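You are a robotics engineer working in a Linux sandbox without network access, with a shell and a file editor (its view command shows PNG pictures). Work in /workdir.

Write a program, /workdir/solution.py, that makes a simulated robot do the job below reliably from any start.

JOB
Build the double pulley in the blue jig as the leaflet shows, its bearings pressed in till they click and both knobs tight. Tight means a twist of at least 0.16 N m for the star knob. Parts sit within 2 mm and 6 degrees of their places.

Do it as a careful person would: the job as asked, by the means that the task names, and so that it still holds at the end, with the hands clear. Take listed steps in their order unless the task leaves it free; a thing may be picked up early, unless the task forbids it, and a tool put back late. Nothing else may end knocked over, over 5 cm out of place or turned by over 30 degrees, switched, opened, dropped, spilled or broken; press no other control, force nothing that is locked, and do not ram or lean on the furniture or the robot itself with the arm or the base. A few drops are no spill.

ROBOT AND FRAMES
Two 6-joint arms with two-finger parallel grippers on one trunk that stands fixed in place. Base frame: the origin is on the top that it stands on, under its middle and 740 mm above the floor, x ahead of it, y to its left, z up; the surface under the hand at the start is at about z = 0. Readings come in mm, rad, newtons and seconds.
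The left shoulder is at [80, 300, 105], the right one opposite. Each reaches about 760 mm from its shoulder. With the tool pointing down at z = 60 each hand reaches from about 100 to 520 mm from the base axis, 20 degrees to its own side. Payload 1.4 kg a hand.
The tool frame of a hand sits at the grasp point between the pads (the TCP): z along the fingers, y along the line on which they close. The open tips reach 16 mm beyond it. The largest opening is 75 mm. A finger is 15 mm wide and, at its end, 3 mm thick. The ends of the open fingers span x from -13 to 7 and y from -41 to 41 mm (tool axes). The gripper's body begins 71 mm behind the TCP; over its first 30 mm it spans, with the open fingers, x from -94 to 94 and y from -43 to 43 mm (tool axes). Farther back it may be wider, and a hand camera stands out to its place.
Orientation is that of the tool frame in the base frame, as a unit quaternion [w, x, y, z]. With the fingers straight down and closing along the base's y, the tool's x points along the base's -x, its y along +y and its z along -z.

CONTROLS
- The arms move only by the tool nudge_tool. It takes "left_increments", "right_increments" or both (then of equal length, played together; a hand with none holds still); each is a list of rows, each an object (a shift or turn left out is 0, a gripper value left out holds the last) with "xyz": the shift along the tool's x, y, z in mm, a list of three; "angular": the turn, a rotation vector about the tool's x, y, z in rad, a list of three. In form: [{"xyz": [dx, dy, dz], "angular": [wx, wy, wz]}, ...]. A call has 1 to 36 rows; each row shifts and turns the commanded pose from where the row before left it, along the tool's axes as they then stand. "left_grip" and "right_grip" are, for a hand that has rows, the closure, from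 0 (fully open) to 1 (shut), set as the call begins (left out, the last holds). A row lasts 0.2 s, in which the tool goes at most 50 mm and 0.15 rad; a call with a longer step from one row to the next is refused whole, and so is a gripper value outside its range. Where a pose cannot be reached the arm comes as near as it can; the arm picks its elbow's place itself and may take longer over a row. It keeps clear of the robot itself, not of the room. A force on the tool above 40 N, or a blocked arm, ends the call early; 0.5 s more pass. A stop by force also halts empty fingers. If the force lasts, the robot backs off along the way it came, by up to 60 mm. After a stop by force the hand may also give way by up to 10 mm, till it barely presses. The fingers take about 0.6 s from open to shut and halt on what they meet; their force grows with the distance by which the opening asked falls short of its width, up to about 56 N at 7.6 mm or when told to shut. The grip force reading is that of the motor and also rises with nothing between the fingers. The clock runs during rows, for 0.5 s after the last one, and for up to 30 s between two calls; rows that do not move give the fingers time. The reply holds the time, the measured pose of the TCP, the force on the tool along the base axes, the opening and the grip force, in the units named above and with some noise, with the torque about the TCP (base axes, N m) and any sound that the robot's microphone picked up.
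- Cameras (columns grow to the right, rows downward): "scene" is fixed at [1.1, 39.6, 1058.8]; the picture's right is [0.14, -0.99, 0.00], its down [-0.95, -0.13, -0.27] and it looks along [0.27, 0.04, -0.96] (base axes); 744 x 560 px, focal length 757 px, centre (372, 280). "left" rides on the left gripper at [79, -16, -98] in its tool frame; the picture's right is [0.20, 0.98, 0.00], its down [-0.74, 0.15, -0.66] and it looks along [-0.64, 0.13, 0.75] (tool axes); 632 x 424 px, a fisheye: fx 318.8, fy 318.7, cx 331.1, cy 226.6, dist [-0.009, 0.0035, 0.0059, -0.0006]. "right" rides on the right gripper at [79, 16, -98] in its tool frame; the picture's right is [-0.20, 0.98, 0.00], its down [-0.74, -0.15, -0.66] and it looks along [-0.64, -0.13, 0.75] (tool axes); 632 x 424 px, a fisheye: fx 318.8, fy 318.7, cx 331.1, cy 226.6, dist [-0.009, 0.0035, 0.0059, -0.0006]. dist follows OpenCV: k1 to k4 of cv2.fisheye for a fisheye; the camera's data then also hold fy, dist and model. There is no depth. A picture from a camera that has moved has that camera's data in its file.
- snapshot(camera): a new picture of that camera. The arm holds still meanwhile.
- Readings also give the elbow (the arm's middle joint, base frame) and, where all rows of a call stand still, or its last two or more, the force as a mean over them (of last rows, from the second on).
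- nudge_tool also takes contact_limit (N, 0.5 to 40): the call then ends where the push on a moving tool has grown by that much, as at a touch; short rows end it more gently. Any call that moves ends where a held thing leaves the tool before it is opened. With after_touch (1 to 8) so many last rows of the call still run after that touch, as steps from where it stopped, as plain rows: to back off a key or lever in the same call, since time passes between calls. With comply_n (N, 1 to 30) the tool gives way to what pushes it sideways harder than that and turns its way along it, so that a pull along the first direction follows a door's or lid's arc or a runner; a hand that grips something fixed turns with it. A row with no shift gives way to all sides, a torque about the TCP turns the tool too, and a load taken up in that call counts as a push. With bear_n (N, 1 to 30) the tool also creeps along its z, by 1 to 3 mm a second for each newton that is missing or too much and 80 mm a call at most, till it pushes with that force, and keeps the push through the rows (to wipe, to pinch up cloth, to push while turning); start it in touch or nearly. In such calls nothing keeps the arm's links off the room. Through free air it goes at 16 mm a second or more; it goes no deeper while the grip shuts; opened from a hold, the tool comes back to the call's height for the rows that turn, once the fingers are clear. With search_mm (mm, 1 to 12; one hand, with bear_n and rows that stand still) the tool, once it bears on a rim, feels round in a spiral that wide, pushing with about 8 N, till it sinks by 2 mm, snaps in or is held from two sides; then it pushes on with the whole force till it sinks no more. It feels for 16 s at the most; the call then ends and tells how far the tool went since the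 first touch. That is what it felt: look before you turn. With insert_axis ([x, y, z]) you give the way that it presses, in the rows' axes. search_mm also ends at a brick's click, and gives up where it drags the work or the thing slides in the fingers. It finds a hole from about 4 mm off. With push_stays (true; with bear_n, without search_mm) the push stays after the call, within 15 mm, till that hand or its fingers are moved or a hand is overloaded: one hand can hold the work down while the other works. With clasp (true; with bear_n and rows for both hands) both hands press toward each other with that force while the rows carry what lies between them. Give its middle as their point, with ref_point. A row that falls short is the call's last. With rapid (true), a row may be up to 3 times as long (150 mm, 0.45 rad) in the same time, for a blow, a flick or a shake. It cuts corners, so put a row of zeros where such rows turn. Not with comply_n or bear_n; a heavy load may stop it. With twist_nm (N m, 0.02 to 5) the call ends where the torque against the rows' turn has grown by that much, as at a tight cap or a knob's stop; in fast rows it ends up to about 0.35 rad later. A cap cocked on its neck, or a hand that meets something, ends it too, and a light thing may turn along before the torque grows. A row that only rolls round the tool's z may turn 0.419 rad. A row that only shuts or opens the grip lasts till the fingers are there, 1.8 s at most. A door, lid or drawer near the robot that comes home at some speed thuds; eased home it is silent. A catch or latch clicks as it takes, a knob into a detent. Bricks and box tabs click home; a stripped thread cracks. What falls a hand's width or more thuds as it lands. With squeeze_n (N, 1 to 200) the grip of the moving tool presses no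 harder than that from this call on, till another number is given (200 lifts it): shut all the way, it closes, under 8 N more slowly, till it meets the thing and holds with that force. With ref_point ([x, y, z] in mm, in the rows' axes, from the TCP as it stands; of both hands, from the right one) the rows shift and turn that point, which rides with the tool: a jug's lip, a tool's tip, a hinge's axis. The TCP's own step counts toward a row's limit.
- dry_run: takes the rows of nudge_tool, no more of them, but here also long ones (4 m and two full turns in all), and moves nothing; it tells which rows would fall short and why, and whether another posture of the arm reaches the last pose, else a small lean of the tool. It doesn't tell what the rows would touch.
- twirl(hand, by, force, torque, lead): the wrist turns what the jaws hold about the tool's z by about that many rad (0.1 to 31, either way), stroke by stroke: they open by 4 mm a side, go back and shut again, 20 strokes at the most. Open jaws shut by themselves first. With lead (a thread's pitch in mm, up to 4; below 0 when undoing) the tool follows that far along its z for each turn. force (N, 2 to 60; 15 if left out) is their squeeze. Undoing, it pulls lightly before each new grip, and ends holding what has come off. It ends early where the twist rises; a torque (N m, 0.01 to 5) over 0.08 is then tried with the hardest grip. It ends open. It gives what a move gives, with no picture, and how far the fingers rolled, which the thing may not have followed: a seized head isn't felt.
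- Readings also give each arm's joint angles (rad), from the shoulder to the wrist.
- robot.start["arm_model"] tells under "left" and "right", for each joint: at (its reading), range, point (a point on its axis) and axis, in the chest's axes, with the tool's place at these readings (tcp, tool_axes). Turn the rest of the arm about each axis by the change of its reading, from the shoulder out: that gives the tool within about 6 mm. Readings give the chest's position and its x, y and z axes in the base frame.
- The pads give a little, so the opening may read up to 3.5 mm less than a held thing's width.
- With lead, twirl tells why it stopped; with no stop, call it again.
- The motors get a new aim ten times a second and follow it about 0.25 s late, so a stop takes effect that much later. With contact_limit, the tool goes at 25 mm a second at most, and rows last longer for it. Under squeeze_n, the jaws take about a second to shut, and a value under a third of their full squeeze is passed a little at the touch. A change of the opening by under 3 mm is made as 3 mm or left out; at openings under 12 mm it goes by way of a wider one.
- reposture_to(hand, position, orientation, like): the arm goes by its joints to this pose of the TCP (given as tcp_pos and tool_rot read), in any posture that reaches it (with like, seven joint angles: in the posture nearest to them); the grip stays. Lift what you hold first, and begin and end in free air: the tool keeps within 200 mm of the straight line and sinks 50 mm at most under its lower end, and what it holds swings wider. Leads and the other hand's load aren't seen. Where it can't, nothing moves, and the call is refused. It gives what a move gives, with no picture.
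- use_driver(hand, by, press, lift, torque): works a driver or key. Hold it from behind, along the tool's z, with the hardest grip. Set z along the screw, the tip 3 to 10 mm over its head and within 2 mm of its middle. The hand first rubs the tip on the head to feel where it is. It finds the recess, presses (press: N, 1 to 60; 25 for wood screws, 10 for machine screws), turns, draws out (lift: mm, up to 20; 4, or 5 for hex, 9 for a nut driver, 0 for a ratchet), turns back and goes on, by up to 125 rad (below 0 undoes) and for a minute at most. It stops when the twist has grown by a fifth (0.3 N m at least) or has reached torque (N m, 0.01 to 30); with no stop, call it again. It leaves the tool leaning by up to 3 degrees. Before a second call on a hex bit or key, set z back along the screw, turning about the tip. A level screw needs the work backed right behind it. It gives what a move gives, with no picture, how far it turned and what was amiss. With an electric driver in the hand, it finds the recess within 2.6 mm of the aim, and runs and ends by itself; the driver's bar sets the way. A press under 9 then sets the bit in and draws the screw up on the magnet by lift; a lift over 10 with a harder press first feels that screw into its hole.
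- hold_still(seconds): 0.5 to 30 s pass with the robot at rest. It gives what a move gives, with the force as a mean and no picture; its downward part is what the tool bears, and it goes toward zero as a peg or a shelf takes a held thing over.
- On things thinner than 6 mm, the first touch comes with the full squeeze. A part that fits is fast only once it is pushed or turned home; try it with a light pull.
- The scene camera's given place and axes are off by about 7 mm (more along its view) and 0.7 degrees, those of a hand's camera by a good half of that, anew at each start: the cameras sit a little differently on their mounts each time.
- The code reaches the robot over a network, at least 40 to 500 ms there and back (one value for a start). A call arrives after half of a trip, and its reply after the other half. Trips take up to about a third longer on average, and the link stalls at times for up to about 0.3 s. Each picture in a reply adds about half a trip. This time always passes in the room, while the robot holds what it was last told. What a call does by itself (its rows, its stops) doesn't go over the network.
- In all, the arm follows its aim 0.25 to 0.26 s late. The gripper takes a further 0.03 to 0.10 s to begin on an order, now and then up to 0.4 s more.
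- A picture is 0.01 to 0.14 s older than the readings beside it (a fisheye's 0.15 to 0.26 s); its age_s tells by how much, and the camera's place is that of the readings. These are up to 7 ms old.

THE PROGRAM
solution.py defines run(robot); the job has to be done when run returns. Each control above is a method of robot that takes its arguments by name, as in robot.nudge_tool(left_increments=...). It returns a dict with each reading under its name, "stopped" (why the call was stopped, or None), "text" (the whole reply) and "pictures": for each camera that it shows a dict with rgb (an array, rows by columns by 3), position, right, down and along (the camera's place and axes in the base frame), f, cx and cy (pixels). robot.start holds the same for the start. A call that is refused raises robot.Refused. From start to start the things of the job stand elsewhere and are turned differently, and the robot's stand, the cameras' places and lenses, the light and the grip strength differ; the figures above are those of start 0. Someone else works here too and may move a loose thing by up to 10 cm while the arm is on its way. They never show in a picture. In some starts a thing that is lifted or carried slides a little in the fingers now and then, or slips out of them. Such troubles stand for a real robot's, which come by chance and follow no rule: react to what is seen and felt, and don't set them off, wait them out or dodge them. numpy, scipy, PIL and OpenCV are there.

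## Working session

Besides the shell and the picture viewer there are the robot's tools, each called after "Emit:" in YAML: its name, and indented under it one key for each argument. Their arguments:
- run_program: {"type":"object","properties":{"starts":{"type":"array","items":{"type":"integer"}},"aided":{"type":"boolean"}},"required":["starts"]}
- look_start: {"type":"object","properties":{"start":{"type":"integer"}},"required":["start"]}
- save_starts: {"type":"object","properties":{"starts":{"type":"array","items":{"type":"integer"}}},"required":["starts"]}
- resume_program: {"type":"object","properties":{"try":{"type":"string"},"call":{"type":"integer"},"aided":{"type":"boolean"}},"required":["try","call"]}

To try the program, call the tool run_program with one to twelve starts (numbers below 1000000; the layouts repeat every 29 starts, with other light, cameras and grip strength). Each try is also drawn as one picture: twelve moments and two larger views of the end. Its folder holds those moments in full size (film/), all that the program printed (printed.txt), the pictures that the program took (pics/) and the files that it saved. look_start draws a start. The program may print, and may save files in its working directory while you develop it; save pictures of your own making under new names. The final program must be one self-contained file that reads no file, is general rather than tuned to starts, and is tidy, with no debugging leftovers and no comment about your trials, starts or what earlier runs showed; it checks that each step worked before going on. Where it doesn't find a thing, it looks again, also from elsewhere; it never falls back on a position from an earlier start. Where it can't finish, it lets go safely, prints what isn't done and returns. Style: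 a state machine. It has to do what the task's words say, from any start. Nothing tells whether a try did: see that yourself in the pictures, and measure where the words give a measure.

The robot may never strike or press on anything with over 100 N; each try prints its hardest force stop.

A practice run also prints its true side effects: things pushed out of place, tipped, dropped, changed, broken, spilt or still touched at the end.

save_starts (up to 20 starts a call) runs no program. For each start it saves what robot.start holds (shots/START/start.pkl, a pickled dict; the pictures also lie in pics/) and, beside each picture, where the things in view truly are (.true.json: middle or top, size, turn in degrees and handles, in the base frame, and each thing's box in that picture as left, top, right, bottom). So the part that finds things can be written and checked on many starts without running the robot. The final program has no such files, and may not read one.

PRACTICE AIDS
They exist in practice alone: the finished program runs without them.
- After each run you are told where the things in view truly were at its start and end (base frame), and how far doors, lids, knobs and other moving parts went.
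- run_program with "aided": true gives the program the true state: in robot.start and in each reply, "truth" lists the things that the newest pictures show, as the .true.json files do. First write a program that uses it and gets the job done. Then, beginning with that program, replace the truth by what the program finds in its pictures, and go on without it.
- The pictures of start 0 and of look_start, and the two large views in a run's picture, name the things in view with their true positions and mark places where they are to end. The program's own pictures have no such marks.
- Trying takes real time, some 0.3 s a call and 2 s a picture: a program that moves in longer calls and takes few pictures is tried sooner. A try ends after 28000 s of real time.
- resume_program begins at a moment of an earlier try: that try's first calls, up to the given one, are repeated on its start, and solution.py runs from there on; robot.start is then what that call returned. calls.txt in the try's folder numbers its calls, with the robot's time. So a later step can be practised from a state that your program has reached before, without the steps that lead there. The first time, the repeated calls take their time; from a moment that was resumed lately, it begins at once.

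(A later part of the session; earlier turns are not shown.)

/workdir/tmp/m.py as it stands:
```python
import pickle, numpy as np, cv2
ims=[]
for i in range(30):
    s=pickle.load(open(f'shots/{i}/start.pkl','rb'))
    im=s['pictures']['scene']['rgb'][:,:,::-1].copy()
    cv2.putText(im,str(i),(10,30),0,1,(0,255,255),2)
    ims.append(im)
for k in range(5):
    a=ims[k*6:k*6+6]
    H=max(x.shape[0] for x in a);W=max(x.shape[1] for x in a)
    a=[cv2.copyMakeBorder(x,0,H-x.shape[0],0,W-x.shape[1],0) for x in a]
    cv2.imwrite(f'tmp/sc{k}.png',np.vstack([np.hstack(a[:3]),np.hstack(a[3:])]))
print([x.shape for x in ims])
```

```bash
mkdir -p /workdir/dev; cd /workdir; cat > dev/base0.py <<'E'
import numpy as np, cv2, pickle, time, os
from scipy.spatial.transform import Rotation as Rot
def qmat(q): return Rot.from_quat([q[1],q[2],q[3],q[0]]).as_matrix()
def rv(v): return Rot.from_rotvec(v).as_matrix()
def lg(R): return Rot.from_matrix(R).as_rotvec()
DOWN=np.diag([-1.,1,-1])
def down(yaw=0,pitch=0): return rv([0,0,yaw])@rv([0,-pitch,0])@DOWN
LOG=[]
class Arm:
    def __init__(s,robot,side):
        s.r=robot;s.side=side;s.rep=robot.start
        s.cp,s.cR=s.pose()
    def pose(s): return np.array(s.rep[s.side+'_tcp_pos'],float),qmat(s.rep[s.side+'_tool_rot'])
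    def rows(s,p,R,step=40,astep=.12,n=None):
        p=np.array(p,float)
        w=lg(s.cR.T@R)
        n=n or max(1,int(np.ceil(max(np.linalg.norm(p-s.cp)/step,np.linalg.norm(w)/astep))))
        out=[];Rc=s.cR.copy()
        for i in range(n):
            out.append({'xyz':[float(x) for x in Rc.T@(p-s.cp)/n],'angular':[float(x) for x in w/n]})
            Rc=Rc@rv(w/n)
        s.cp,s.cR=p,R
        return out
    def send(s,rows,grip=None,**kw):
        kw[s.side+'_increments']=rows
        if grip is not None: kw[s.side+'_grip']=grip
        t=time.time()
        s.rep=s.r.nudge_tool(**kw)
        LOG.append(('nudge',kw,s.cp.copy(),s.cR.copy(),s.rep))
        p,R=s.pose()
        print(s.side,'t',s.rep['t'],'cmd',s.cp.round(1),'err',(p-s.cp).round(1),np.degrees(lg(R@s.cR.T)).round(1),'F',s.rep[s.side+'_wrist_force'],'w',s.rep[s.side+'_gripper_width'],s.rep['stopped'],list(s.rep['pictures']),round(time.time()-t,2))
        return s.rep
    def go(s,p,R=None,grip=None,step=40,n=None,**kw):
        return s.send(s.rows(p,s.cR if R is None else R,step,n=n),grip,**kw)
    def snap(s,cam=None):
        t=time.time()
        r=s.r.snapshot(camera=cam or s.side)
        LOG.append(('snap',cam or s.side,s.cp.copy(),s.cR.copy(),r))
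        print('snap',round(time.time()-t,2))
        return r
def save(): pickle.dump(LOG,open('log.pkl','wb'))
E
cat dev/base0.py > solution.py; cat >> solution.py <<'E'
def run(robot):
    print([x for x in dir(robot) if not x.startswith('_')], os.getcwd(), os.cpu_count())
    L=Arm(robot,'left');R=Arm(robot,'right')
    print(L.go([300,250,140],down(0))['text'])
    print(L.snap()['text'])
    L.go([400,100,230],down(0,.9)); L.snap()
    L.go([450,60,250],down(0,1.1)); L.snap()
    L.go([470,60,200],down(0,1.0)); L.snap()
    L.go([470,-60,200],down(0,1.0)); L.snap()
    L.go([370,20,140],down(0,0)); L.snap()
    L.go([370,20,60],down(0,0)); L.snap()
    L.go([330,20,40],down(0,0)); L.snap()
    L.go([330,20,120],down(0,0)); L.snap()
    L.go([270,20,80],down(0,0)); L.snap()
    for i in range(3):
        L.go(L.cp); 
    for i in range(8):
        L.go(L.cp+[1,0,0]); 
    for i in range(8):
        L.go(L.cp+[-1,0,0]); 
    for i in range(8):
        L.go(L.cp+[0,1,0]); 
    for i in range(8):
        L.go(L.cp+[0,-1,0]); 
    for i in range(8):
        L.go(L.cp+[0,0,1]); 
    for i in range(8):
        L.go(L.cp+[0,0,-1]); 
    for g in (.3,.6,.8,1): L.go(L.cp,grip=g); L.snap()
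    print(robot.dry_run(left_increments=[{'xyz':[0,0,-200]}])['text'])
    L.go([300,300,120],down(0,0),grip=0); L.snap(); L.snap('scene')
    R.go([330,-150,90],down(0,0)); R.snap()
    R.go([420,-145,40],down(0,0)); R.snap()
    R.go([420,-145,80],down(0,0))
    R.go([440,-302,50],down(0,0)); R.snap()
    R.go([330,-302,50],down(0,0)); R.snap()
    save()
E
```

```text
(no output)
```

Emit:
run_program:
  starts: [0]
  aided: true

```text
start 0: the program ran to its end; ended at 82 s after 92 calls; force stops 0; side effects: none; picture: runs/003_start0/film.png
truly, at the start (base frame, mm): side plate middle [230.0, 337.0, 18.0], turned -96.0 degrees; side plate middle [320.0, 328.0, 18.0], turned -96.0 degrees; axle bolt middle [249.0, 55.0, 26.0], turned -92.0 degrees; flanged bush middle [433.0, 69.0, 5.0], turned 40.0 degrees; pulley wheel middle [149.0, -153.0, 8.0], turned 150.0 degrees; spacer middle [341.0, -191.0, 4.0], turned 0.0 degrees; washer middle [294.0, -293.0, 17.0], turned -104.0 degrees; axle bolt middle [204.0, 12.0, 26.0], turned 99.0 degrees; flanged bush middle [441.0, 179.0, 5.0], turned 34.0 degrees; pulley wheel middle [433.0, -302.0, 8.0], turned 25.0 degrees; spacer middle [200.0, -82.0, 4.0], turned 4.0 degrees; washer middle [344.0, -306.0, 17.0], turned -104.0 degrees; ball bearing middle [257.0, -6.0, 5.0], turned -35.0 degrees; star knob middle [209.0, 121.0, 11.0], turned -172.0 degrees; ball bearing middle [399.0, -145.0, 5.0], turned 36.0 degrees; star knob middle [407.0, -29.0, 11.0], turned -101.0 degrees
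truly, at the end (base frame, mm): side plate middle [230.0, 337.0, 18.0], turned -96.0 degrees; side plate middle [320.0, 328.0, 18.0], turned -96.0 degrees; axle bolt middle [249.0, 55.0, 26.0], turned -92.0 degrees; flanged bush middle [433.0, 69.0, 5.0], turned 40.0 degrees; pulley wheel middle [149.0, -153.0, 8.0], turned 150.0 degrees; spacer middle [341.0, -191.0, 4.0], turned 0.0 degrees; washer middle [294.0, -293.0, 17.0], turned -104.0 degrees; axle bolt middle [204.0, 12.0, 26.0], turned 99.0 degrees; flanged bush middle [441.0, 179.0, 5.0], turned 34.0 degrees; pulley wheel middle [433.0, -302.0, 8.0], turned 25.0 degrees; spacer middle [200.0, -82.0, 4.0], turned 4.0 degrees; washer middle [344.0, -306.0, 17.0], turned -104.0 degrees; ball bearing middle [257.0, -6.0, 5.0], turned -35.0 degrees; star knob middle [209.0, 121.0, 11.0], turned -172.0 degrees; ball bearing middle [399.0, -145.0, 5.0], turned 36.0 degrees; star knob middle [407.0, -29.0, 11.0], turned -101.0 degrees
-22.  -12. ] [ -0.6 -16.2  -0.1] F [1.6, -1.1, -0.7] w 74.9 None [] 0.79
left t 58.3 cmd [270.  20.  87.] err [ 45.  -22.4 -11.4] [ -0.6 -16.2  -0.1] F [-0.4, 2.1, -0.8] w 74.9 None [] 0.56
left t 59.2 cmd [270.  20.  86.] err [ 45.6 -21.  -11.1] [ -0.5 -16.1   0. ] F [0.5, -0.6, 0.7] w 74.9 None [] 0.57
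left t 60.1 cmd [270.  20.  85.] err [ 44.9 -20.9 -11.3] [ -0.5 -16.1  -0.1] F [0.8, -1.0, 1.1] w 74.9 None [] 0.58
left t 61.1 cmd [270.  20.  84.] err [ 45.8 -21.  -10.6] [ -0.6 -16.2   0. ] F [-0.2, -0.5, 1.8] w 74.9 None [] 0.54
left t 62.0 cmd [270.  20.  83.] err [ 45.9 -21.1  -9.7] [ -0.6 -16.2   0.1] F [0.6, -1.0, 0.6] w 74.9 None [] 0.56
left t 62.9 cmd [270.  20.  82.] err [ 46.2 -20.8  -9.8] [ -0.6 -16.2   0.1] F [-0.7, -0.6, 2.0] w 74.9 None [] 0.78
left t 63.9 cmd [270.  20.  81.] err [ 45.9 -21.6  -9.5] [ -0.5 -16.2   0. ] F [2.3, -4.1, 1.3] w 74.9 None [] 0.59
left t 64.8 cmd [270.  20.  80.] err [ 46.4 -21.5  -9.6] [ -0.5 -16.1   0. ] F [0.6, -0.2, 0.8] w 74.9 None [] 0.61
left t 65.9 cmd [270.  20.  80.] err [ 46.9 -21.7  -9. ] [ -0.6 -16.2   0.1] F [0.0, 0.6, -1.1] w 53.0 None [] 0.71
snap 0.84
left t 67.4 cmd [270.  20.  80.] err [ 47.5 -22.5 -10. ] [ -0.3 -16.1   0. ] F [-1.9, 1.1, -0.6] w 29.9 None [] 0.69
snap 0.94
left t 68.9 cmd [270.  20.  80.] err [ 47.4 -21.6 -10.5] [ -0.2 -16.    0.1] F [2.2, -1.5, 0.3] w 15.1 None [] 0.81
snap 0.84
left t 70.3 cmd [270.  20.  80.] err [ 47.2 -21.6 -10.1] [ -0.2 -16.    0.1] F [-0.3, -0.9, -1.5] w 0.0 None [] 0.81
snap 0.85
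left hand would fall short: row 1 (row 1: joint 4 at its end (1 is at the shoulder); short by 66.0 mm and 0.0 rad; no clear posture reaches the last pose from here; it does with the tool turned by [-0.244, 0.0, -0.07] rad about the base axes)
left t 73.2 cmd [300. 300. 120.] err [ 36.4 -21.6  -6.8] [  0.  -16.4   0.3] F [-1.5, -0.7, -1.9] w 74.9 None [] 1.49
snap 1.07
snap 0.77
right t 75.7 cmd [ 330. -150.   90.] err [-4.   0.9  2.6] [0.5 0.2 0. ] F [0.9, 1.0, 1.2] w 74.9 None [] 1.06
snap 0.89
right t 77.3 cmd [ 420. -145.   40.] err [-0.8  0.6  0.4] [ 0.3  0.2 -0.3] F [-5.1, -2.2, -1.3] w 74.9 None [] 0.86
snap 0.84
right t 78.6 cmd [ 420. -145.   80.] err [ 0.1  0.1 -4. ] [ 0.3  0.3 -0.3] F [0.2, 0.3, -1.4] w 74.9 None [] 0.64
right t 80.3 cmd [ 440. -302.   50.] err [ 2.7 -1.6 -1.4] [ 0.1  0.1 -0.3] F [-5.5, 0.1, -0.9] w 74.9 None [] 1.06
snap 1.12
right t 82.0 cmd [ 330. -302.   50.] err [ 1.4  0.3 -2.7] [ 0.1  0.1 -0.1] F [4.1, -0.4, -0.2] w 74.9 None [] 0.88
snap 0.9
```

```bash
cd /workdir; ls runs/003_start0 runs/003_start0/*/ | head -90; head -120 runs/003_start0/printed.txt; head runs/003_start0/calls.txt
```

```text
runs/003_start0:
calls.txt
film
film.png
log.pkl
pics
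printed.txt
solution.py

runs/003_start0/film/:
00_0s.png
01_5s.png
02_17s.png
03_23s.png
04_34s.png
05_40s.png
06_51s.png
07_56s.png
08_67s.png
09_73s.png
10_80s.png
11_82s.png

runs/003_start0/pics/:
000_left.json
000_left.png
000_right.json
000_right.png
000_scene.json
000_scene.png
002_left.json
002_left.png
004_left.json
004_left.png
007_left.json
007_left.png
009_left.json
009_left.png
011_left.json
011_left.png
014_left.json
014_left.png
016_left.json
016_left.png
018_left.json
018_left.png
020_left.json
020_left.png
023_left.json
023_left.png
084_left.json
084_left.png
087_left.json
087_left.png
089_left.json
089_left.png
091_left.json
091_left.png
095_left.json
095_left.png
096_scene.json
096_scene.png
098_right.json
098_right.png
100_right.json
100_right.png
104_right.json
104_right.png
106_right.json
106_right.png
['Refused', 'start'] /workdir/runs/003_start0 2
left t 1.3 cmd [300. 250. 140.] err [0.3 1.  0.1] [-0.3  0.  -0.1] F [1.9, -0.6, 0.0] w 74.9 None [] 0.87
t: 1.3
left_tcp_pos: [300.3, 251.0, 140.1]
left_tool_rot: [0.0, 0.001, 1.0, -0.003]
left_wrist_force: [1.9, -0.6, 0.0]
left_ft_torque: [-0.03, -0.04, -0.02]
left_gripper_width: 74.9
left_gripper_force: 0.1
left_joint angles: [0.168, 0.061, 0.0, 1.703, 1.377, 1.566, 0.166]
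left_elbow: [96.0, 294.2, 369.0]
right_tcp_pos: [397.5, -298.0, 131.0]
right_tool_rot: [0.0, 0.002, 1.0, 0.001]
right_wrist_force: [0.7, 0.8, 0.2]
right_ft_torque: [0.01, -0.01, -0.02]
right_gripper_width: 74.9
right_gripper_force: 0.1
right_joint angles: [0.003, 0.433, 0.0, 1.272, 1.436, 1.569, 0.007]
right_elbow: [191.1, -299.0, 344.9]
left joints allow a turn about the tool's z of: [2.269, -1.92]
chest position: [0.1, -0.1, 105.2]
chest axes: [[1.0, 0.0, 0.0], [0.0, 1.0, 0.0], [0.0, 0.0, 1.0]]
snap 1.02
taken
left t 3.9 cmd [400. 100. 230.] err [-0.7  0.  -0.7] [-0.   0.4 -0.3] F [-3.3, 2.3, -2.9] w 74.9 None [] 1.62
snap 0.82
left t 5.4 cmd [450.  60. 250.] err [-1.4 -0.2 -2.9] [-0.   0.4 -0.2] F [1.8, -0.5, 1.6] w 74.9 None [] 0.82
snap 0.98
left t 6.9 cmd [470.  60. 200.] err [-1.4  0.1 -0.7] [ 0.3 -0.1  0. ] F [-2.9, 2.9, -2.0] w 74.9 None [] 0.75
snap 0.75
left t 8.6 cmd [470. -60. 200.] err [ 0.5 -0.2 -2.2] [ 0.  -0.2 -0.3] F [-3.4, 5.3, -2.7] w 74.9 None [] 0.88
snap 0.84
left t 11.0 cmd [370.  20. 140.] err [ 27.5 -19.8  15.2] [ -0.3 -16.4   0. ] F [4.5, -5.1, 2.9] w 74.9 None [] 1.31
snap 1.1
left t 12.5 cmd [370.  20.  60.] err [ 49.7 -21.   19.5] [ -0.5 -16.4   0.1] F [2.4, -2.2, 0.8] w 74.9 None [] 0.71
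snap 0.85
left t 14.0 cmd [330.  20.  40.] err [ 56.7 -20.5   8.7] [ -0.3 -16.2  -0.1] F [3.0, -2.2, 0.4] w 74.9 None [] 0.77
snap 0.88
left t 15.4 cmd [330.  20. 120.] err [ 33.5 -22.8   4.7] [ -0.3 -16.2  -0.1] F [-0.8, 0.6, -1.3] w 74.9 None [] 0.71
snap 0.78
left t 16.9 cmd [270.  20.  80.] err [ 48.2 -23.2  -8.7] [ -0.5 -16.2  -0.1] F [3.4, -3.1, 1.1] w 74.9 None [] 0.72
snap 1.09
left t 18.2 cmd [270.  20.  80.] err [ 47.8 -23.5  -9. ] [ -0.3 -16.1  -0.1] F [0.5, -0.2, 0.0] w 74.9 None [] 0.57
left t 19.1 cmd [270.  20.  80.] err [ 47.8 -23.5  -9. ] [ -0.3 -16.1  -0.1] F [1.5, -0.5, -0.2] w 74.9 None [] 0.51
left t 20.1 cmd [270.  20.  80.] err [ 47.8 -23.5  -9. ] [ -0.3 -16.1  -0.1] F [0.0, 0.2, -0.8] w 74.9 None [] 0.49
left t 21.0 cmd [271.  20.  80.] err [ 46.8 -23.5  -9. ] [ -0.3 -16.1  -0.1] F [-0.3, 0.4, -0.7] w 74.9 None [] 0.54
left t 21.9 cmd [272.  20.  80.] err [ 46.6 -22.5  -9.2] [ -0.3 -16.1   0. ] F [1.2, -0.5, 0.4] w 74.9 None [] 0.57
left t 22.9 cmd [273.  20.  80.] err [ 45.6 -22.5  -9.2] [ -0.3 -16.1   0. ] F [0.5, -1.5, 1.2] w 74.9 None [] 0.55
left t 23.8 cmd [274.  20.  80.] err [ 45.9 -21.8  -9.3] [ -0.3 -16.1   0. ] F [-1.9, 0.7, -0.3] w 74.9 None [] 0.76
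left t 24.7 cmd [275.  20.  80.] err [ 46.2 -21.1  -9.4] [ -0.3 -16.1   0. ] F [-1.4, 1.3, -0.6] w 74.9 None [] 0.59
left t 25.6 cmd [276.  20.  80.] err [ 46.2 -21.9  -9.1] [ -0.5 -16.2   0.1] F [-1.5, 1.4, -0.6] w 74.9 None [] 0.59
left t 26.6 cmd [277.  20.  80.] err [ 46.8 -21.2  -8.9] [ -0.5 -16.3   0.1] F [-2.4, 3.1, 0.2] w 74.9 None [] 0.6
left t 27.5 cmd [278.  20.  80.] err [ 46.6 -21.3  -8.2] [ -0.5 -16.3   0.1] F [-2.0, 1.0, -1.9] w 74.9 None [] 0.56
left t 28.4 cmd [277.  20.  80.] err [ 47.1 -20.5  -9.3] [ -0.3 -16.3   0.1] F [0.9, -1.8, -0.3] w 74.9 None [] 0.59
left t 29.4 cmd [276.  20.  80.] err [ 46.9 -20.9  -9.6] [ -0.3 -16.2   0. ] F [0.2, -1.6, 1.1] w 74.9 None [] 0.76
left t 30.3 cmd [275.  20.  80.] err [ 46.6 -20.7 -10.5] [ -0.3 -16.1   0. ] F [1.5, -1.3, 1.8] w 74.9 None [] 0.52
left t 31.2 cmd [274.  20.  80.] err [ 47.2 -21.1 -10.5] [ -0.3 -16.1  -0.1] F [0.8, -1.2, 0.3] w 74.9 None [] 0.52
left t 32.2 cmd [273.  20.  80.] err [ 46.9 -21.7 -10.4] [ -0.3 -16.1  -0.1] F [1.0, 0.4, 0.3] w 74.9 None [] 0.56
left t 33.1 cmd [272.  20.  80.] err [ 47.1 -21.5 -10.6] [ -0.3 -16.1  -0.1] F [3.2, -2.8, 0.5] w 74.9 None [] 0.57
left t 34.0 cmd [271.  20.  80.] err [ 47.2 -20.8 -11.5] [ -0.3 -16.1  -0.2] F [2.4, -1.6, 0.4] w 74.9 None [] 0.57
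left t 35.0 cmd [270.  20.  80.] err [ 47.  -21.3 -11.3] [ -0.3 -16.1  -0.1] F [0.1, 0.3, 1.4] w 74.9 None [] 0.75
left t 35.9 cmd [270.  21.  80.] err [ 47.1 -21.1 -11.8] [ -0.3 -16.1   0. ] F [1.6, -1.8, 0.3] w 74.9 None [] 0.58
left t 36.8 cmd [270.  22.  80.] err [ 47.3 -21.9 -11.7] [ -0.3 -16.1   0. ] F [0.7, -1.7, 0.2] w 74.9 None [] 0.57
left t 37.8 cmd [270.  23.  80.] err [ 48.1 -22.6 -10.1] [ -0.5 -16.2   0. ] F [1.5, -2.2, 0.3] w 74.9 None [] 0.58
left t 38.7 cmd [270.  24.  80.] err [ 47.6 -22.2 -10.8] [ -0.3 -16.1   0. ] F [2.1, -3.7, 0.7] w 74.9 None [] 0.56
left t 39.6 cmd [270.  25.  80.] err [ 47.3 -22.6 -10.3] [ -0.3 -16.2   0. ] F [0.8, -2.0, 0.8] w 74.9 None [] 0.55
left t 40.6 cmd [270.  26.  80.] err [ 47.8 -22.2 -10.8] [ -0.3 -16.1   0.1] F [1.3, -2.6, 0.4] w 74.9 None [] 0.71
left t 41.5 cmd [270.  27.  80.] err [ 47.7 -22.5 -10.6] [ -0.3 -16.1   0.1] F [2.0, -2.0, 1.3] w 74.9 None [] 0.55
left t 42.4 cmd [270.  28.  80.] err [ 47.5 -22.3 -11.1] [ -0.3 -16.2   0.1] F [1.2, -3.0, 0.6] w 74.9 None [] 0.58
left t 43.4 cmd [270.  27.  80.] err [ 47.2 -21.7 -10.6] [ -0.3 -16.2   0. ] F [1.5, -1.3, -0.2] w 74.9 None [] 0.58
left t 44.3 cmd [270.  26.  80.] err [ 46.8 -20.5 -11.2] [ -0.3 -16.2   0. ] F [1.8, -1.6, 0.4] w 74.9 None [] 0.55
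left t 45.2 cmd [270.  25.  80.] err [ 46.5 -20.6 -10.9] [ -0.3 -16.2   0. ] F [0.5, 0.2, 0.2] w 74.9 None [] 0.59
left t 46.1 cmd [270.  24.  80.] err [ 46.2 -20.4 -10.8] [ -0.5 -16.2  -0.1] F [-0.7, 2.0, -0.7] w 74.9 None [] 0.68
left t 47.1 cmd [270.  23.  80.] err [ 47.4 -20.2 -11. ] [ -0.5 -16.3  -0.1] F [-1.7, 2.2, -0.5] w 74.9 None [] 0.53
left t 48.0 cmd [270.  22.  80.] err [ 47.3 -21.  -11. ] [ -0.6 -16.3  -0.1] F [-1.4, 3.0, -0.5] w 74.9 None [] 0.55
left t 49.0 cmd [270.  21.  80.] err [ 47.1 -21.6 -10.6] [ -0.6 -16.3  -0.1] F [-0.8, 1.4, -0.9] w 74.9 None [] 0.52
left t 49.9 cmd [270.  20.  80.] err [ 47.3 -22.  -10.3] [ -0.7 -16.3  -0.1] F [-2.0, 2.4, -0.5] w 74.9 None [] 0.52
left t 50.8 cmd [270.  20.  81.] err [ 47.3 -22.  -11.2] [ -0.7 -16.3  -0.1] F [-0.7, 2.6, -0.3] w 74.9 None [] 0.53
left t 51.7 cmd [270.  20.  82.] err [ 47.4 -22.5 -11. ] [ -0.7 -16.3  -0.1] F [-1.5, 2.0, -1.7] w 74.9 None [] 0.75
left t 52.7 cmd [270.  20.  83.] err [ 46.9 -21.9 -12. ] [ -0.6 -16.3  -0.1] F [0.7, -1.0, -0.1] w 74.9 None [] 0.58
left t 53.6 cmd [270.  20.  84.] err [ 45.7 -22.6 -11.8] [ -0.6 -16.2  -0.1] F [-1.8, 2.8, -1.3] w 74.9 None [] 0.57
left t 54.5 cmd [270.  20.  85.] err [ 46.4 -22.6 -11.2] [ -0.7 -16.3  -0.1] F [-0.9, 1.9, -0.7] w 74.9 None [] 0.55
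left t 55.5 cmd [270.  20.  86.] err [ 45.4 -22.5 -12.7] [ -0.6 -16.2  -0.1] F [1.3, -0.8, -0.6] w 74.9 None [] 0.56
left t 56.4 cmd [270.  20.  87.] err [ 45.2 -22.4 -12.2] [ -0.6 -16.2  -0.1] F [-1.4, 2.5, -1.0] w 74.9 None [] 0.55
left t 57.3 cmd [270.  20.  88.] err [ 45.2 -22.  -12. ] [ -0.6 -16.2  -0.1] F [1.6, -1.1, -0.7] w 74.9 None [] 0.79
left t 58.3 cmd [270.  20.  87.] err [ 45.  -22.4 -11.4] [ -0.6 -16.2  -0.1] F [-0.4, 2.1, -0.8] w 74.9 None [] 0.56
left t 59.2 cmd [270.  20.  86.] err [ 45.6 -21.  -11.1] [ -0.5 -16.1   0. ] F [0.5, -0.6, 0.7] w 74.9 None [] 0.57
left t 60.1 cmd [270.  20.  85.] err [ 44.9 -20.9 -11.3] [ -0.5 -16.1  -0.1] F [0.8, -1.0, 1.1] w 74.9 None [] 0.58
left t 61.1 cmd [270.  20.  84.] err [ 45.8 -21.  -10.6] [ -0.6 -16.2   0. ] F [-0.2, -0.5, 1.8] w 74.9 None [] 0.54
left t 62.0 cmd [270.  20.  83.] err [ 45.9 -21.1  -9.7] [ -0.6 -16.2   0.1] F [0.6, -1.0, 0.6] w 74.9 None [] 0.56
left t 62.9 cmd [270.  20.  82.] err [ 46.2 -20.8  -9.8] [ -0.6 -16.2   0.1] F [-0.7, -0.6, 2.0] w 74.9 None [] 0.78
left t 63.9 cmd [270.  20.  81.] err [ 45.9 -21.6  -9.5] [ -0.5 -16.2   0. ] F [2.3, -4.1, 1.3] w 74.9 None [] 0.59
left t 64.8 cmd [270.  20.  80.] err [ 46.4 -21.5  -9.6] [ -0.5 -16.1   0. ] F [0.6, -0.2, 0.8] w 74.9 None [] 0.61
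left t 65.9 cmd [270.  20.  80.] err [ 46.9 -21.7  -9. ] [ -0.6 -16.2   0.1] F [0.0, 0.6, -1.1] w 53.0 None [] 0.71
snap 0.84
left t 67.4 cmd [270.  20.  80.] err [ 47.5 -22.5 -10. ] [ -0.3 -16.1   0. ] F [-1.9, 1.1, -0.6] w 29.9 None [] 0.69
snap 0.94
left t 68.9 cmd [270.  20.  80.] err [ 47.4 -21.6 -10.5] [ -0.2 -16.    0.1] F [2.2, -1.5, 0.3] w 15.1 None [] 0.81
snap 0.84
left t 70.3 cmd [270.  20.  80.] err [ 47.2 -21.6 -10.1] [ -0.2 -16.    0.1] F [-0.3, -0.9, -1.5] w 0.0 None [] 0.81
snap 0.85
left hand would fall short: row 1 (row 1: joint 4 at its end (1 is at the shoulder); short by 66.0 mm and 0.0 rad; no clear posture reaches the last pose from here; it does with the tool turned by [-0.244, 0.0, -0.07] rad about the base axes)
left t 73.2 cmd [300. 300. 120.] err [ 36.4 -21.6  -6.8] [  0.  -16.4   0.3] F [-1.5, -0.7, -1.9] w 74.9 None [] 1.49
snap 1.07
snap 0.77
right t 75.7 cmd [ 330. -150.   90.] err [-4.   0.9  2.6] [0.5 0.2 0. ] F [0.9, 1.0, 1.2] w 74.9 None [] 1.06
snap 0.89
right t 77.3 cmd [ 420. -145.   40.] err [-0.8  0.6  0.4] [ 0.3  0.2 -0.3] F [-5.1, -2.2, -1.3] w 74.9 None [] 0.86
snap 0.84
right t 78.6 cmd [ 420. -145.   80.] err [ 0.1  0.1 -4. ] [ 0.3  0.3 -0.3] F [0.2, 0.3, -1.4] w 74.9 None [] 0.64
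right t 80.3 cmd [ 440. -302.   50.] err [ 2.7 -1.6 -1.4] [ 0.1  0.1 -0.3] F [-5.5, 0.1, -0.9] w 74.9 None [] 1.06
snap 1.12
right t 82.0 cmd [ 330. -302.   50.] err [ 1.4  0.3 -2.7] [ 0.1  0.1 -0.1] F [4.1, -0.4, -0.2] w 74.9 None [] 0.88
snap 0.9
1 1.3 s nudge_tool
2 1.5 s snapshot
3 3.9 s nudge_tool
4 4.2 s snapshot
5 5.4 s nudge_tool
6 5.6 s snapshot
7 6.9 s nudge_tool
8 7.1 s snapshot
9 8.6 s nudge_tool
10 8.8 s snapshot
```

```bash
cd /workdir; python3 -c "
import cv2,numpy as np
d='runs/003_start0/pics/'
a=[cv2.resize(cv2.imread(d+f)[::-1,::-1],None,fx=1.6,fy=1.6,interpolation=cv2.INTER_CUBIC) for f in ('004_left.png','007_left.png','009_left.png','011_left.png')]
cv2.imwrite('tmp/a.png',np.vstack([np.hstack(a[:2]),np.hstack(a[2:])]))
a=[cv2.imread(d+f) for f in ('002_left.png','016_left.png','018_left.png','023_left.png','091_left.png','098_right.png','100_right.png','104_right.png','106_right.png')]
cv2.imwrite('tmp/b.png',np.vstack([np.hstack(a[:3]),np.hstack(a[3:6]),np.hstack(a[6:])]))
"
```

```text
(no output)
```

View /workdir/tmp/a.png

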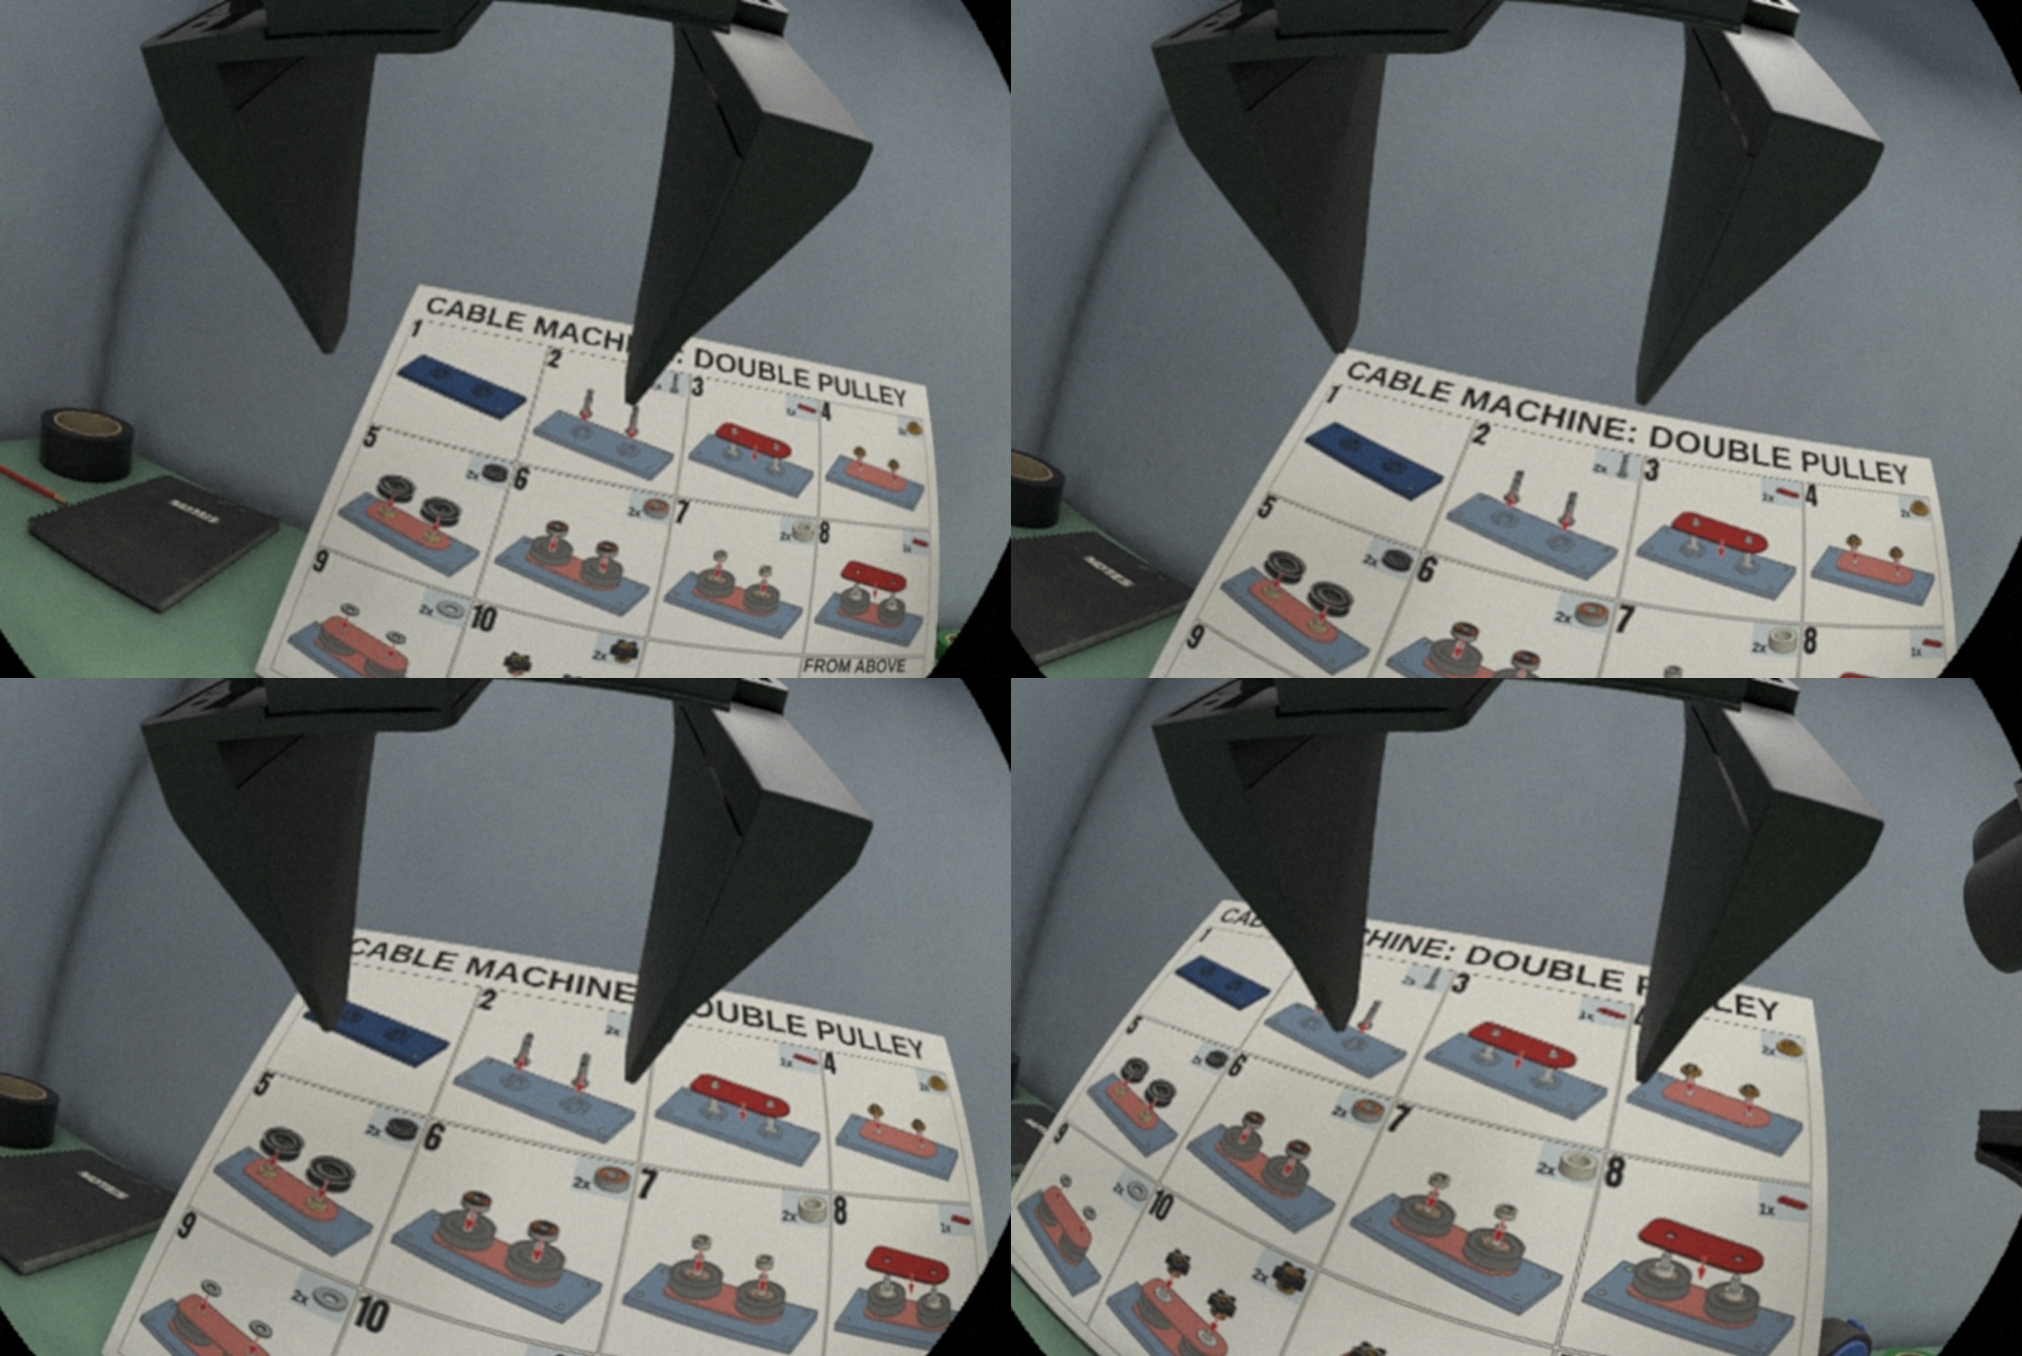

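View /workdir/tmp/b.png

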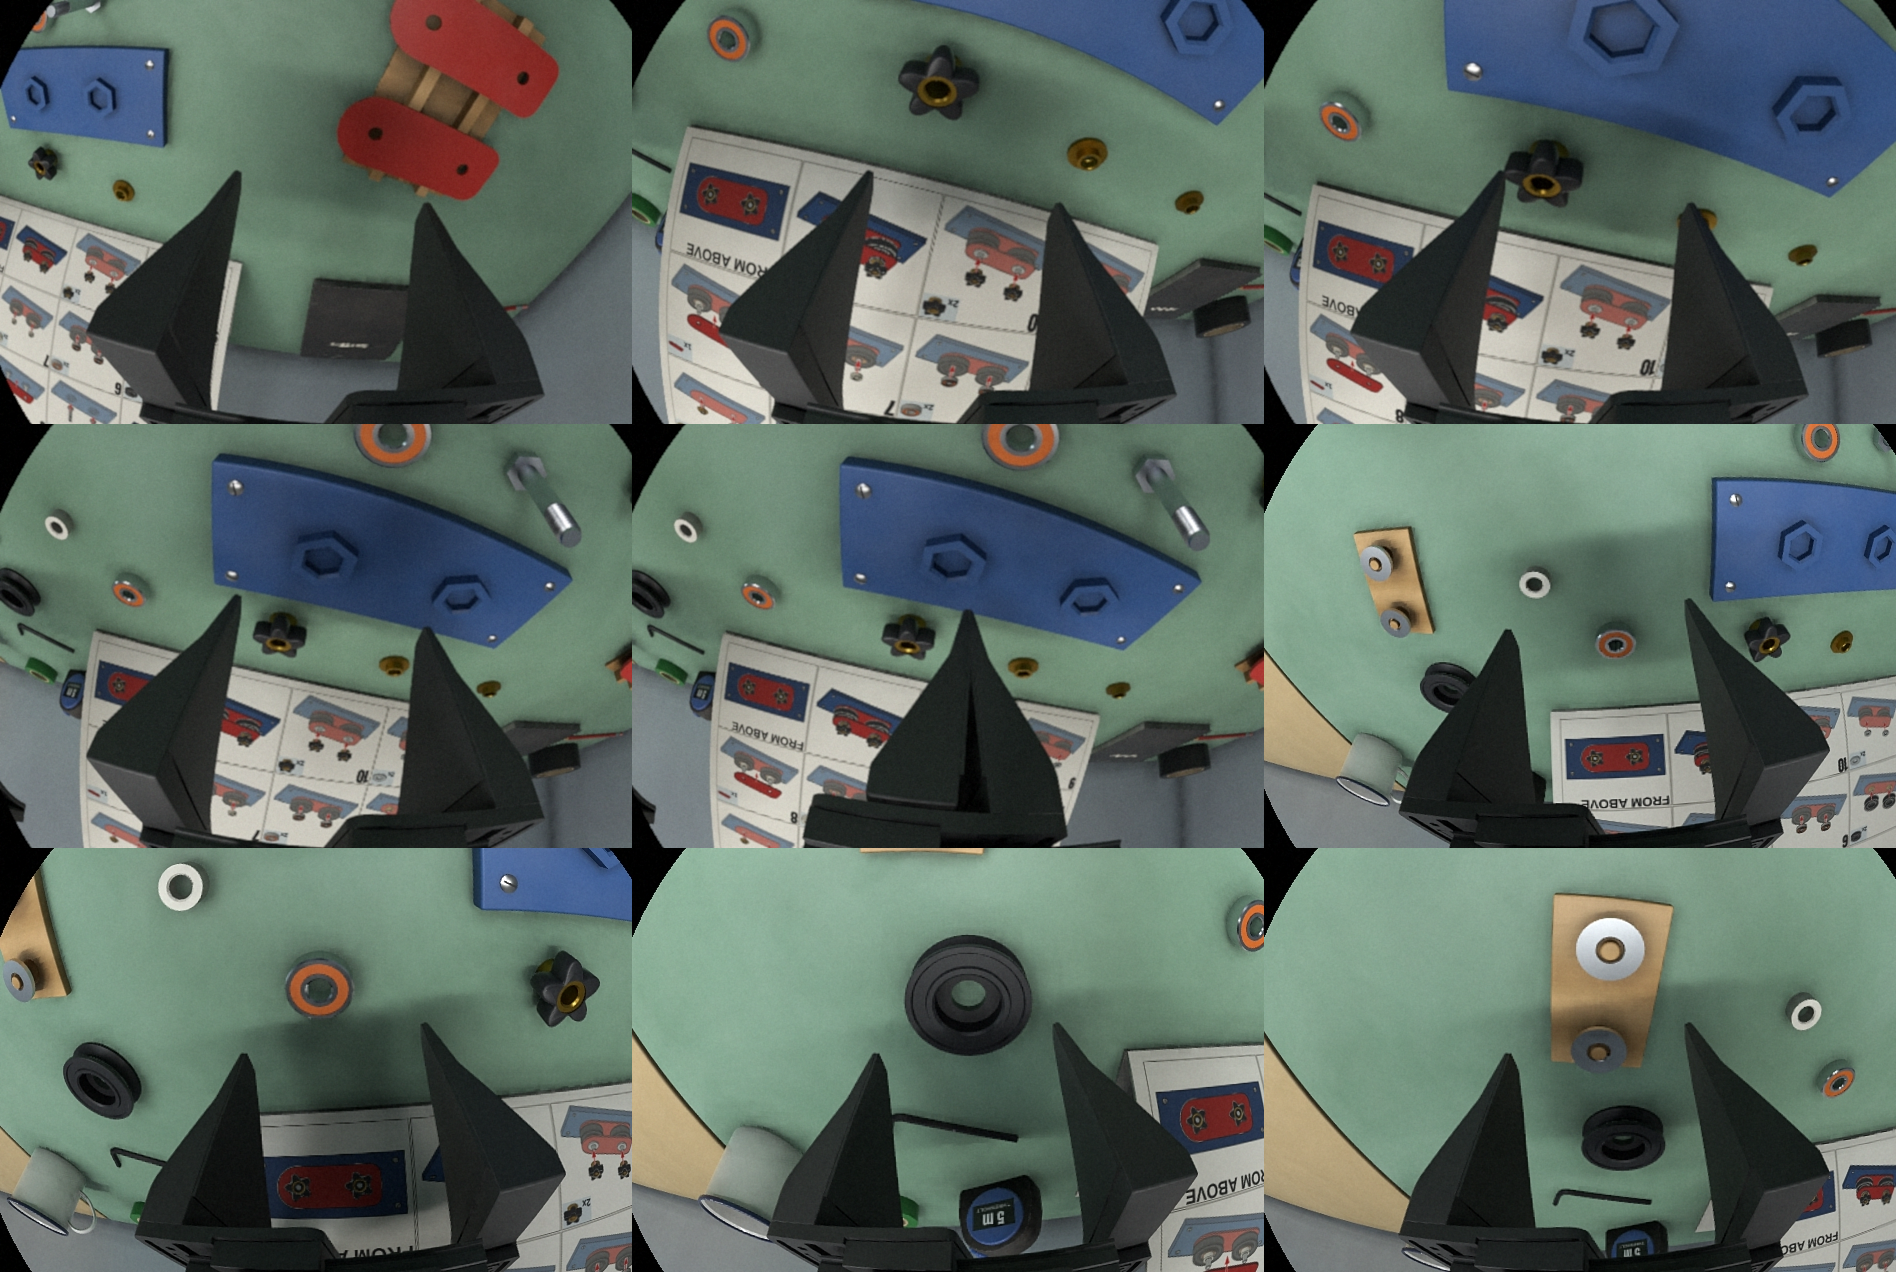

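View /workdir/runs/003_start0/film.png

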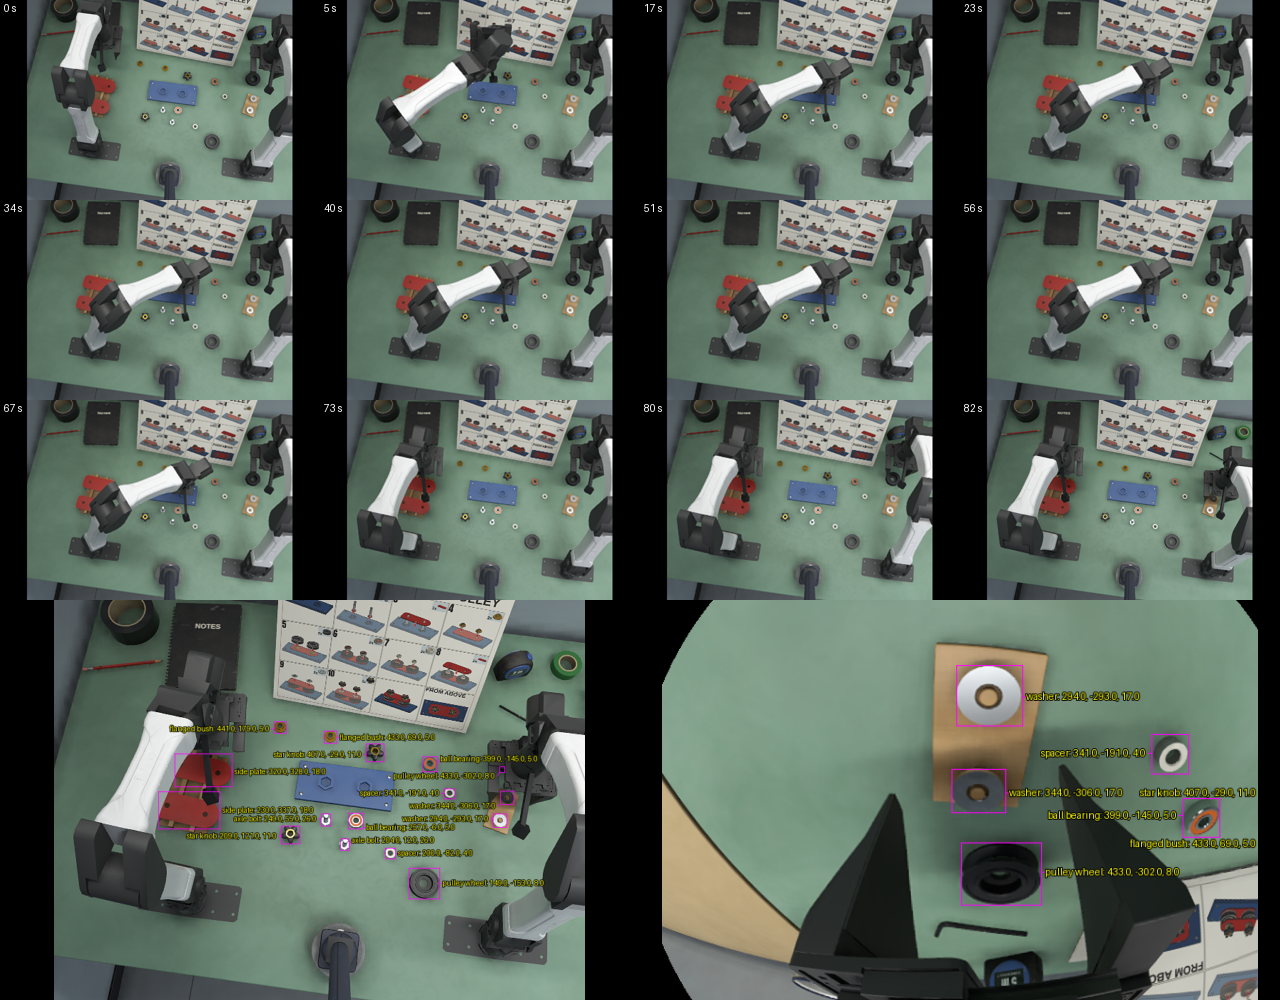

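```bash
cd /workdir; python3 -c "
import pickle
L=pickle.load(open('runs/003_start0/log.pkl','rb'))
for e in L[:14]:
    r=e[-1]
    if e[0]=='snap': print(list(r.keys()), [t['name'] for t in r['truth']] if isinstance(r['truth'],list) else r['truth'].keys())
print(L[10][-1]['text'])
print(L[1][-1]['truth'])
"; sed -i 's/a\[:3\]),np.hstack(a\[3:\])/a[:3]),np.hstack(a[3:])/' tmp/m.py
```

```text
['stopped', 'text', 'taken', 'truth', 'pictures'] ['side plate', 'side plate', 'axle bolt', 'flanged bush', 'pulley wheel', 'spacer', 'washer', 'axle bolt', 'flanged bush', 'pulley wheel', 'spacer', 'washer', 'ball bearing', 'star knob', 'ball bearing', 'star knob']
['stopped', 'text', 'taken', 'truth', 'pictures'] ['side plate', 'side plate', 'axle bolt', 'flanged bush', 'pulley wheel', 'spacer', 'washer', 'axle bolt', 'flanged bush', 'pulley wheel', 'spacer', 'washer', 'ball bearing', 'star knob', 'ball bearing', 'star knob']
['stopped', 'text', 'taken', 'truth', 'pictures'] ['side plate', 'side plate', 'axle bolt', 'flanged bush', 'pulley wheel', 'spacer', 'washer', 'axle bolt', 'flanged bush', 'pulley wheel', 'spacer', 'washer', 'ball bearing', 'star knob', 'ball bearing', 'star knob']
['stopped', 'text', 'taken', 'truth', 'pictures'] ['side plate', 'side plate', 'axle bolt', 'flanged bush', 'pulley wheel', 'spacer', 'washer', 'axle bolt', 'flanged bush', 'pulley wheel', 'spacer', 'washer', 'ball bearing', 'star knob', 'ball bearing', 'star knob']
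['stopped', 'text', 'taken', 'truth', 'pictures'] ['side plate', 'side plate', 'axle bolt', 'flanged bush', 'pulley wheel', 'spacer', 'washer', 'axle bolt', 'flanged bush', 'pulley wheel', 'spacer', 'washer', 'ball bearing', 'star knob', 'ball bearing', 'star knob']
['stopped', 'text', 'taken', 'truth', 'pictures'] ['side plate', 'side plate', 'axle bolt', 'flanged bush', 'pulley wheel', 'spacer', 'washer', 'axle bolt', 'flanged bush', 'pulley wheel', 'spacer', 'washer', 'ball bearing', 'star knob', 'ball bearing', 'star knob']
['stopped', 'text', 'taken', 'truth', 'pictures'] ['side plate', 'side plate', 'axle bolt', 'flanged bush', 'pulley wheel', 'spacer', 'washer', 'axle bolt', 'flanged bush', 'pulley wheel', 'spacer', 'washer', 'ball bearing', 'star knob', 'ball bearing', 'star knob']
t: 11.0
left_tcp_pos: [397.5, 0.2, 155.2]
left_tool_rot: [0.143, 0.0, 0.99, -0.003]
left_wrist_force: [4.5, -5.1, 2.9]
left_ft_torque: [0.08, -0.01, 0.05]
left_gripper_width: 74.9
left_gripper_force: 0.1
left_joint angles: [0.731, 0.752, 0.0, 0.644, 1.527, 1.756, 0.712]
left_elbow: [209.0, 166.0, 297.9]
left hand out of reach, approached as far as the arm can: row 7 (row 7: joint 4 at its end (1 is at the shoulder); short by 6.0 mm and 0.07 rad)
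right_tcp_pos: [397.5, -298.0, 131.0]
right_tool_rot: [0.0, 0.002, 1.0, 0.001]
right_wrist_force: [-0.9, 0.2, -0.6]
right_ft_torque: [0.01, 0.02, 0.0]
right_gripper_width: 74.9
right_gripper_force: 0.2
right_joint angles: [0.003, 0.433, 0.0, 1.272, 1.436, 1.569, 0.007]
right_elbow: [191.1, -299.0, 344.9]
left joints allow a turn about the tool's z of: [0.0, -1.222]
chest position: [0.1, -0.1, 105.2]
chest axes: [[1.0, 0.0, 0.0], [0.0, 1.0, 0.0], [0.0, 0.0, 1.0]]
[{'name': 'side plate', 'centre': [230.0, 337.0, 18.0], 'size': [134.0, 56.0, 3.0], 'yaw': -96.0, 'tilt': 0, 'foot_top_z': [16.0, 19.0]}, {'name': 'side plate', 'centre': [320.0, 328.0, 18.0], 'size': [134.0, 56.0, 3.0], 'yaw': -96.0, 'tilt': 0, 'foot_top_z': [16.0, 19.0]}, {'name': 'axle bolt', 'centre': [249.0, 55.0, 26.0], 'size': [17.0, 20.0, 51.0], 'yaw': -92.0, 'tilt': 0, 'foot_top_z': [0.0, 51.0]}, {'name': 'flanged bush', 'centre': [433.0, 69.0, 5.0], 'size': [26.0, 26.0, 9.0], 'yaw': 40.0, 'tilt': 0, 'foot_top_z': [0.0, 9.0]}, {'name': 'pulley wheel', 'centre': [149.0, -153.0, 8.0], 'size': [58.0, 58.0, 16.0], 'yaw': 150.0, 'tilt': 0, 'foot_top_z': [0.0, 16.0]}, {'name': 'spacer', 'centre': [341.0, -191.0, 4.0], 'size': [20.0, 20.0, 8.0], 'yaw': 0.0, 'tilt': 0, 'foot_top_z': [0.0, 8.0]}, {'name': 'washer', 'centre': [294.0, -293.0, 17.0], 'size': [27.0, 27.0, 2.0], 'yaw': -104.0, 'tilt': 0, 'foot_top_z': [16.0, 19.0]}, {'name': 'axle bolt', 'centre': [204.0, 12.0, 26.0], 'size': [17.0, 20.0, 51.0], 'yaw': 99.0, 'tilt': 0, 'foot_top_z': [0.0, 51.0]}, {'name': 'flanged bush', 'centre': [441.0, 179.0, 5.0], 'size': [26.0, 26.0, 9.0], 'yaw': 34.0, 'tilt': 0, 'foot_top_z': [0.0, 9.0]}, {'name': 'pulley wheel', 'centre': [433.0, -302.0, 8.0], 'size': [58.0, 58.0, 16.0], 'yaw': 25.0, 'tilt': 0, 'foot_top_z': [0.0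, 16.0]}, {'name': 'spacer', 'centre': [200.0, -82.0, 4.0], 'size': [20.0, 20.0, 8.0], 'yaw': 4.0, 'tilt': 0, 'foot_top_z': [0.0, 8.0]}, {'name': 'washer', 'centre': [344.0, -306.0, 17.0], 'size': [27.0, 27.0, 2.0], 'yaw': -104.0, 'tilt': 0, 'foot_top_z': [16.0, 19.0]}, {'name': 'ball bearing', 'centre': [257.0, -6.0, 5.0], 'size': [29.0, 29.0, 10.0], 'yaw': -35.0, 'tilt': 0, 'foot_top_z': [0.0, 10.0]}, {'name': 'star knob', 'centre': [209.0, 121.0, 11.0], 'size': [35.0, 37.0, 21.0], 'yaw': -172.0, 'tilt': 0, 'foot_top_z': [0.0, 21.0]}, {'name': 'ball bearing', 'centre': [399.0, -145.0, 5.0], 'size': [29.0, 29.0, 10.0], 'yaw': 36.0, 'tilt': 0, 'foot_top_z': [0.0, 10.0]}, {'name': 'star knob', 'centre': [407.0, -29.0, 11.0], 'size': [35.0, 37.0, 21.0], 'yaw': -101.0, 'tilt': 0, 'foot_top_z': [0.0, 21.0]}]
```

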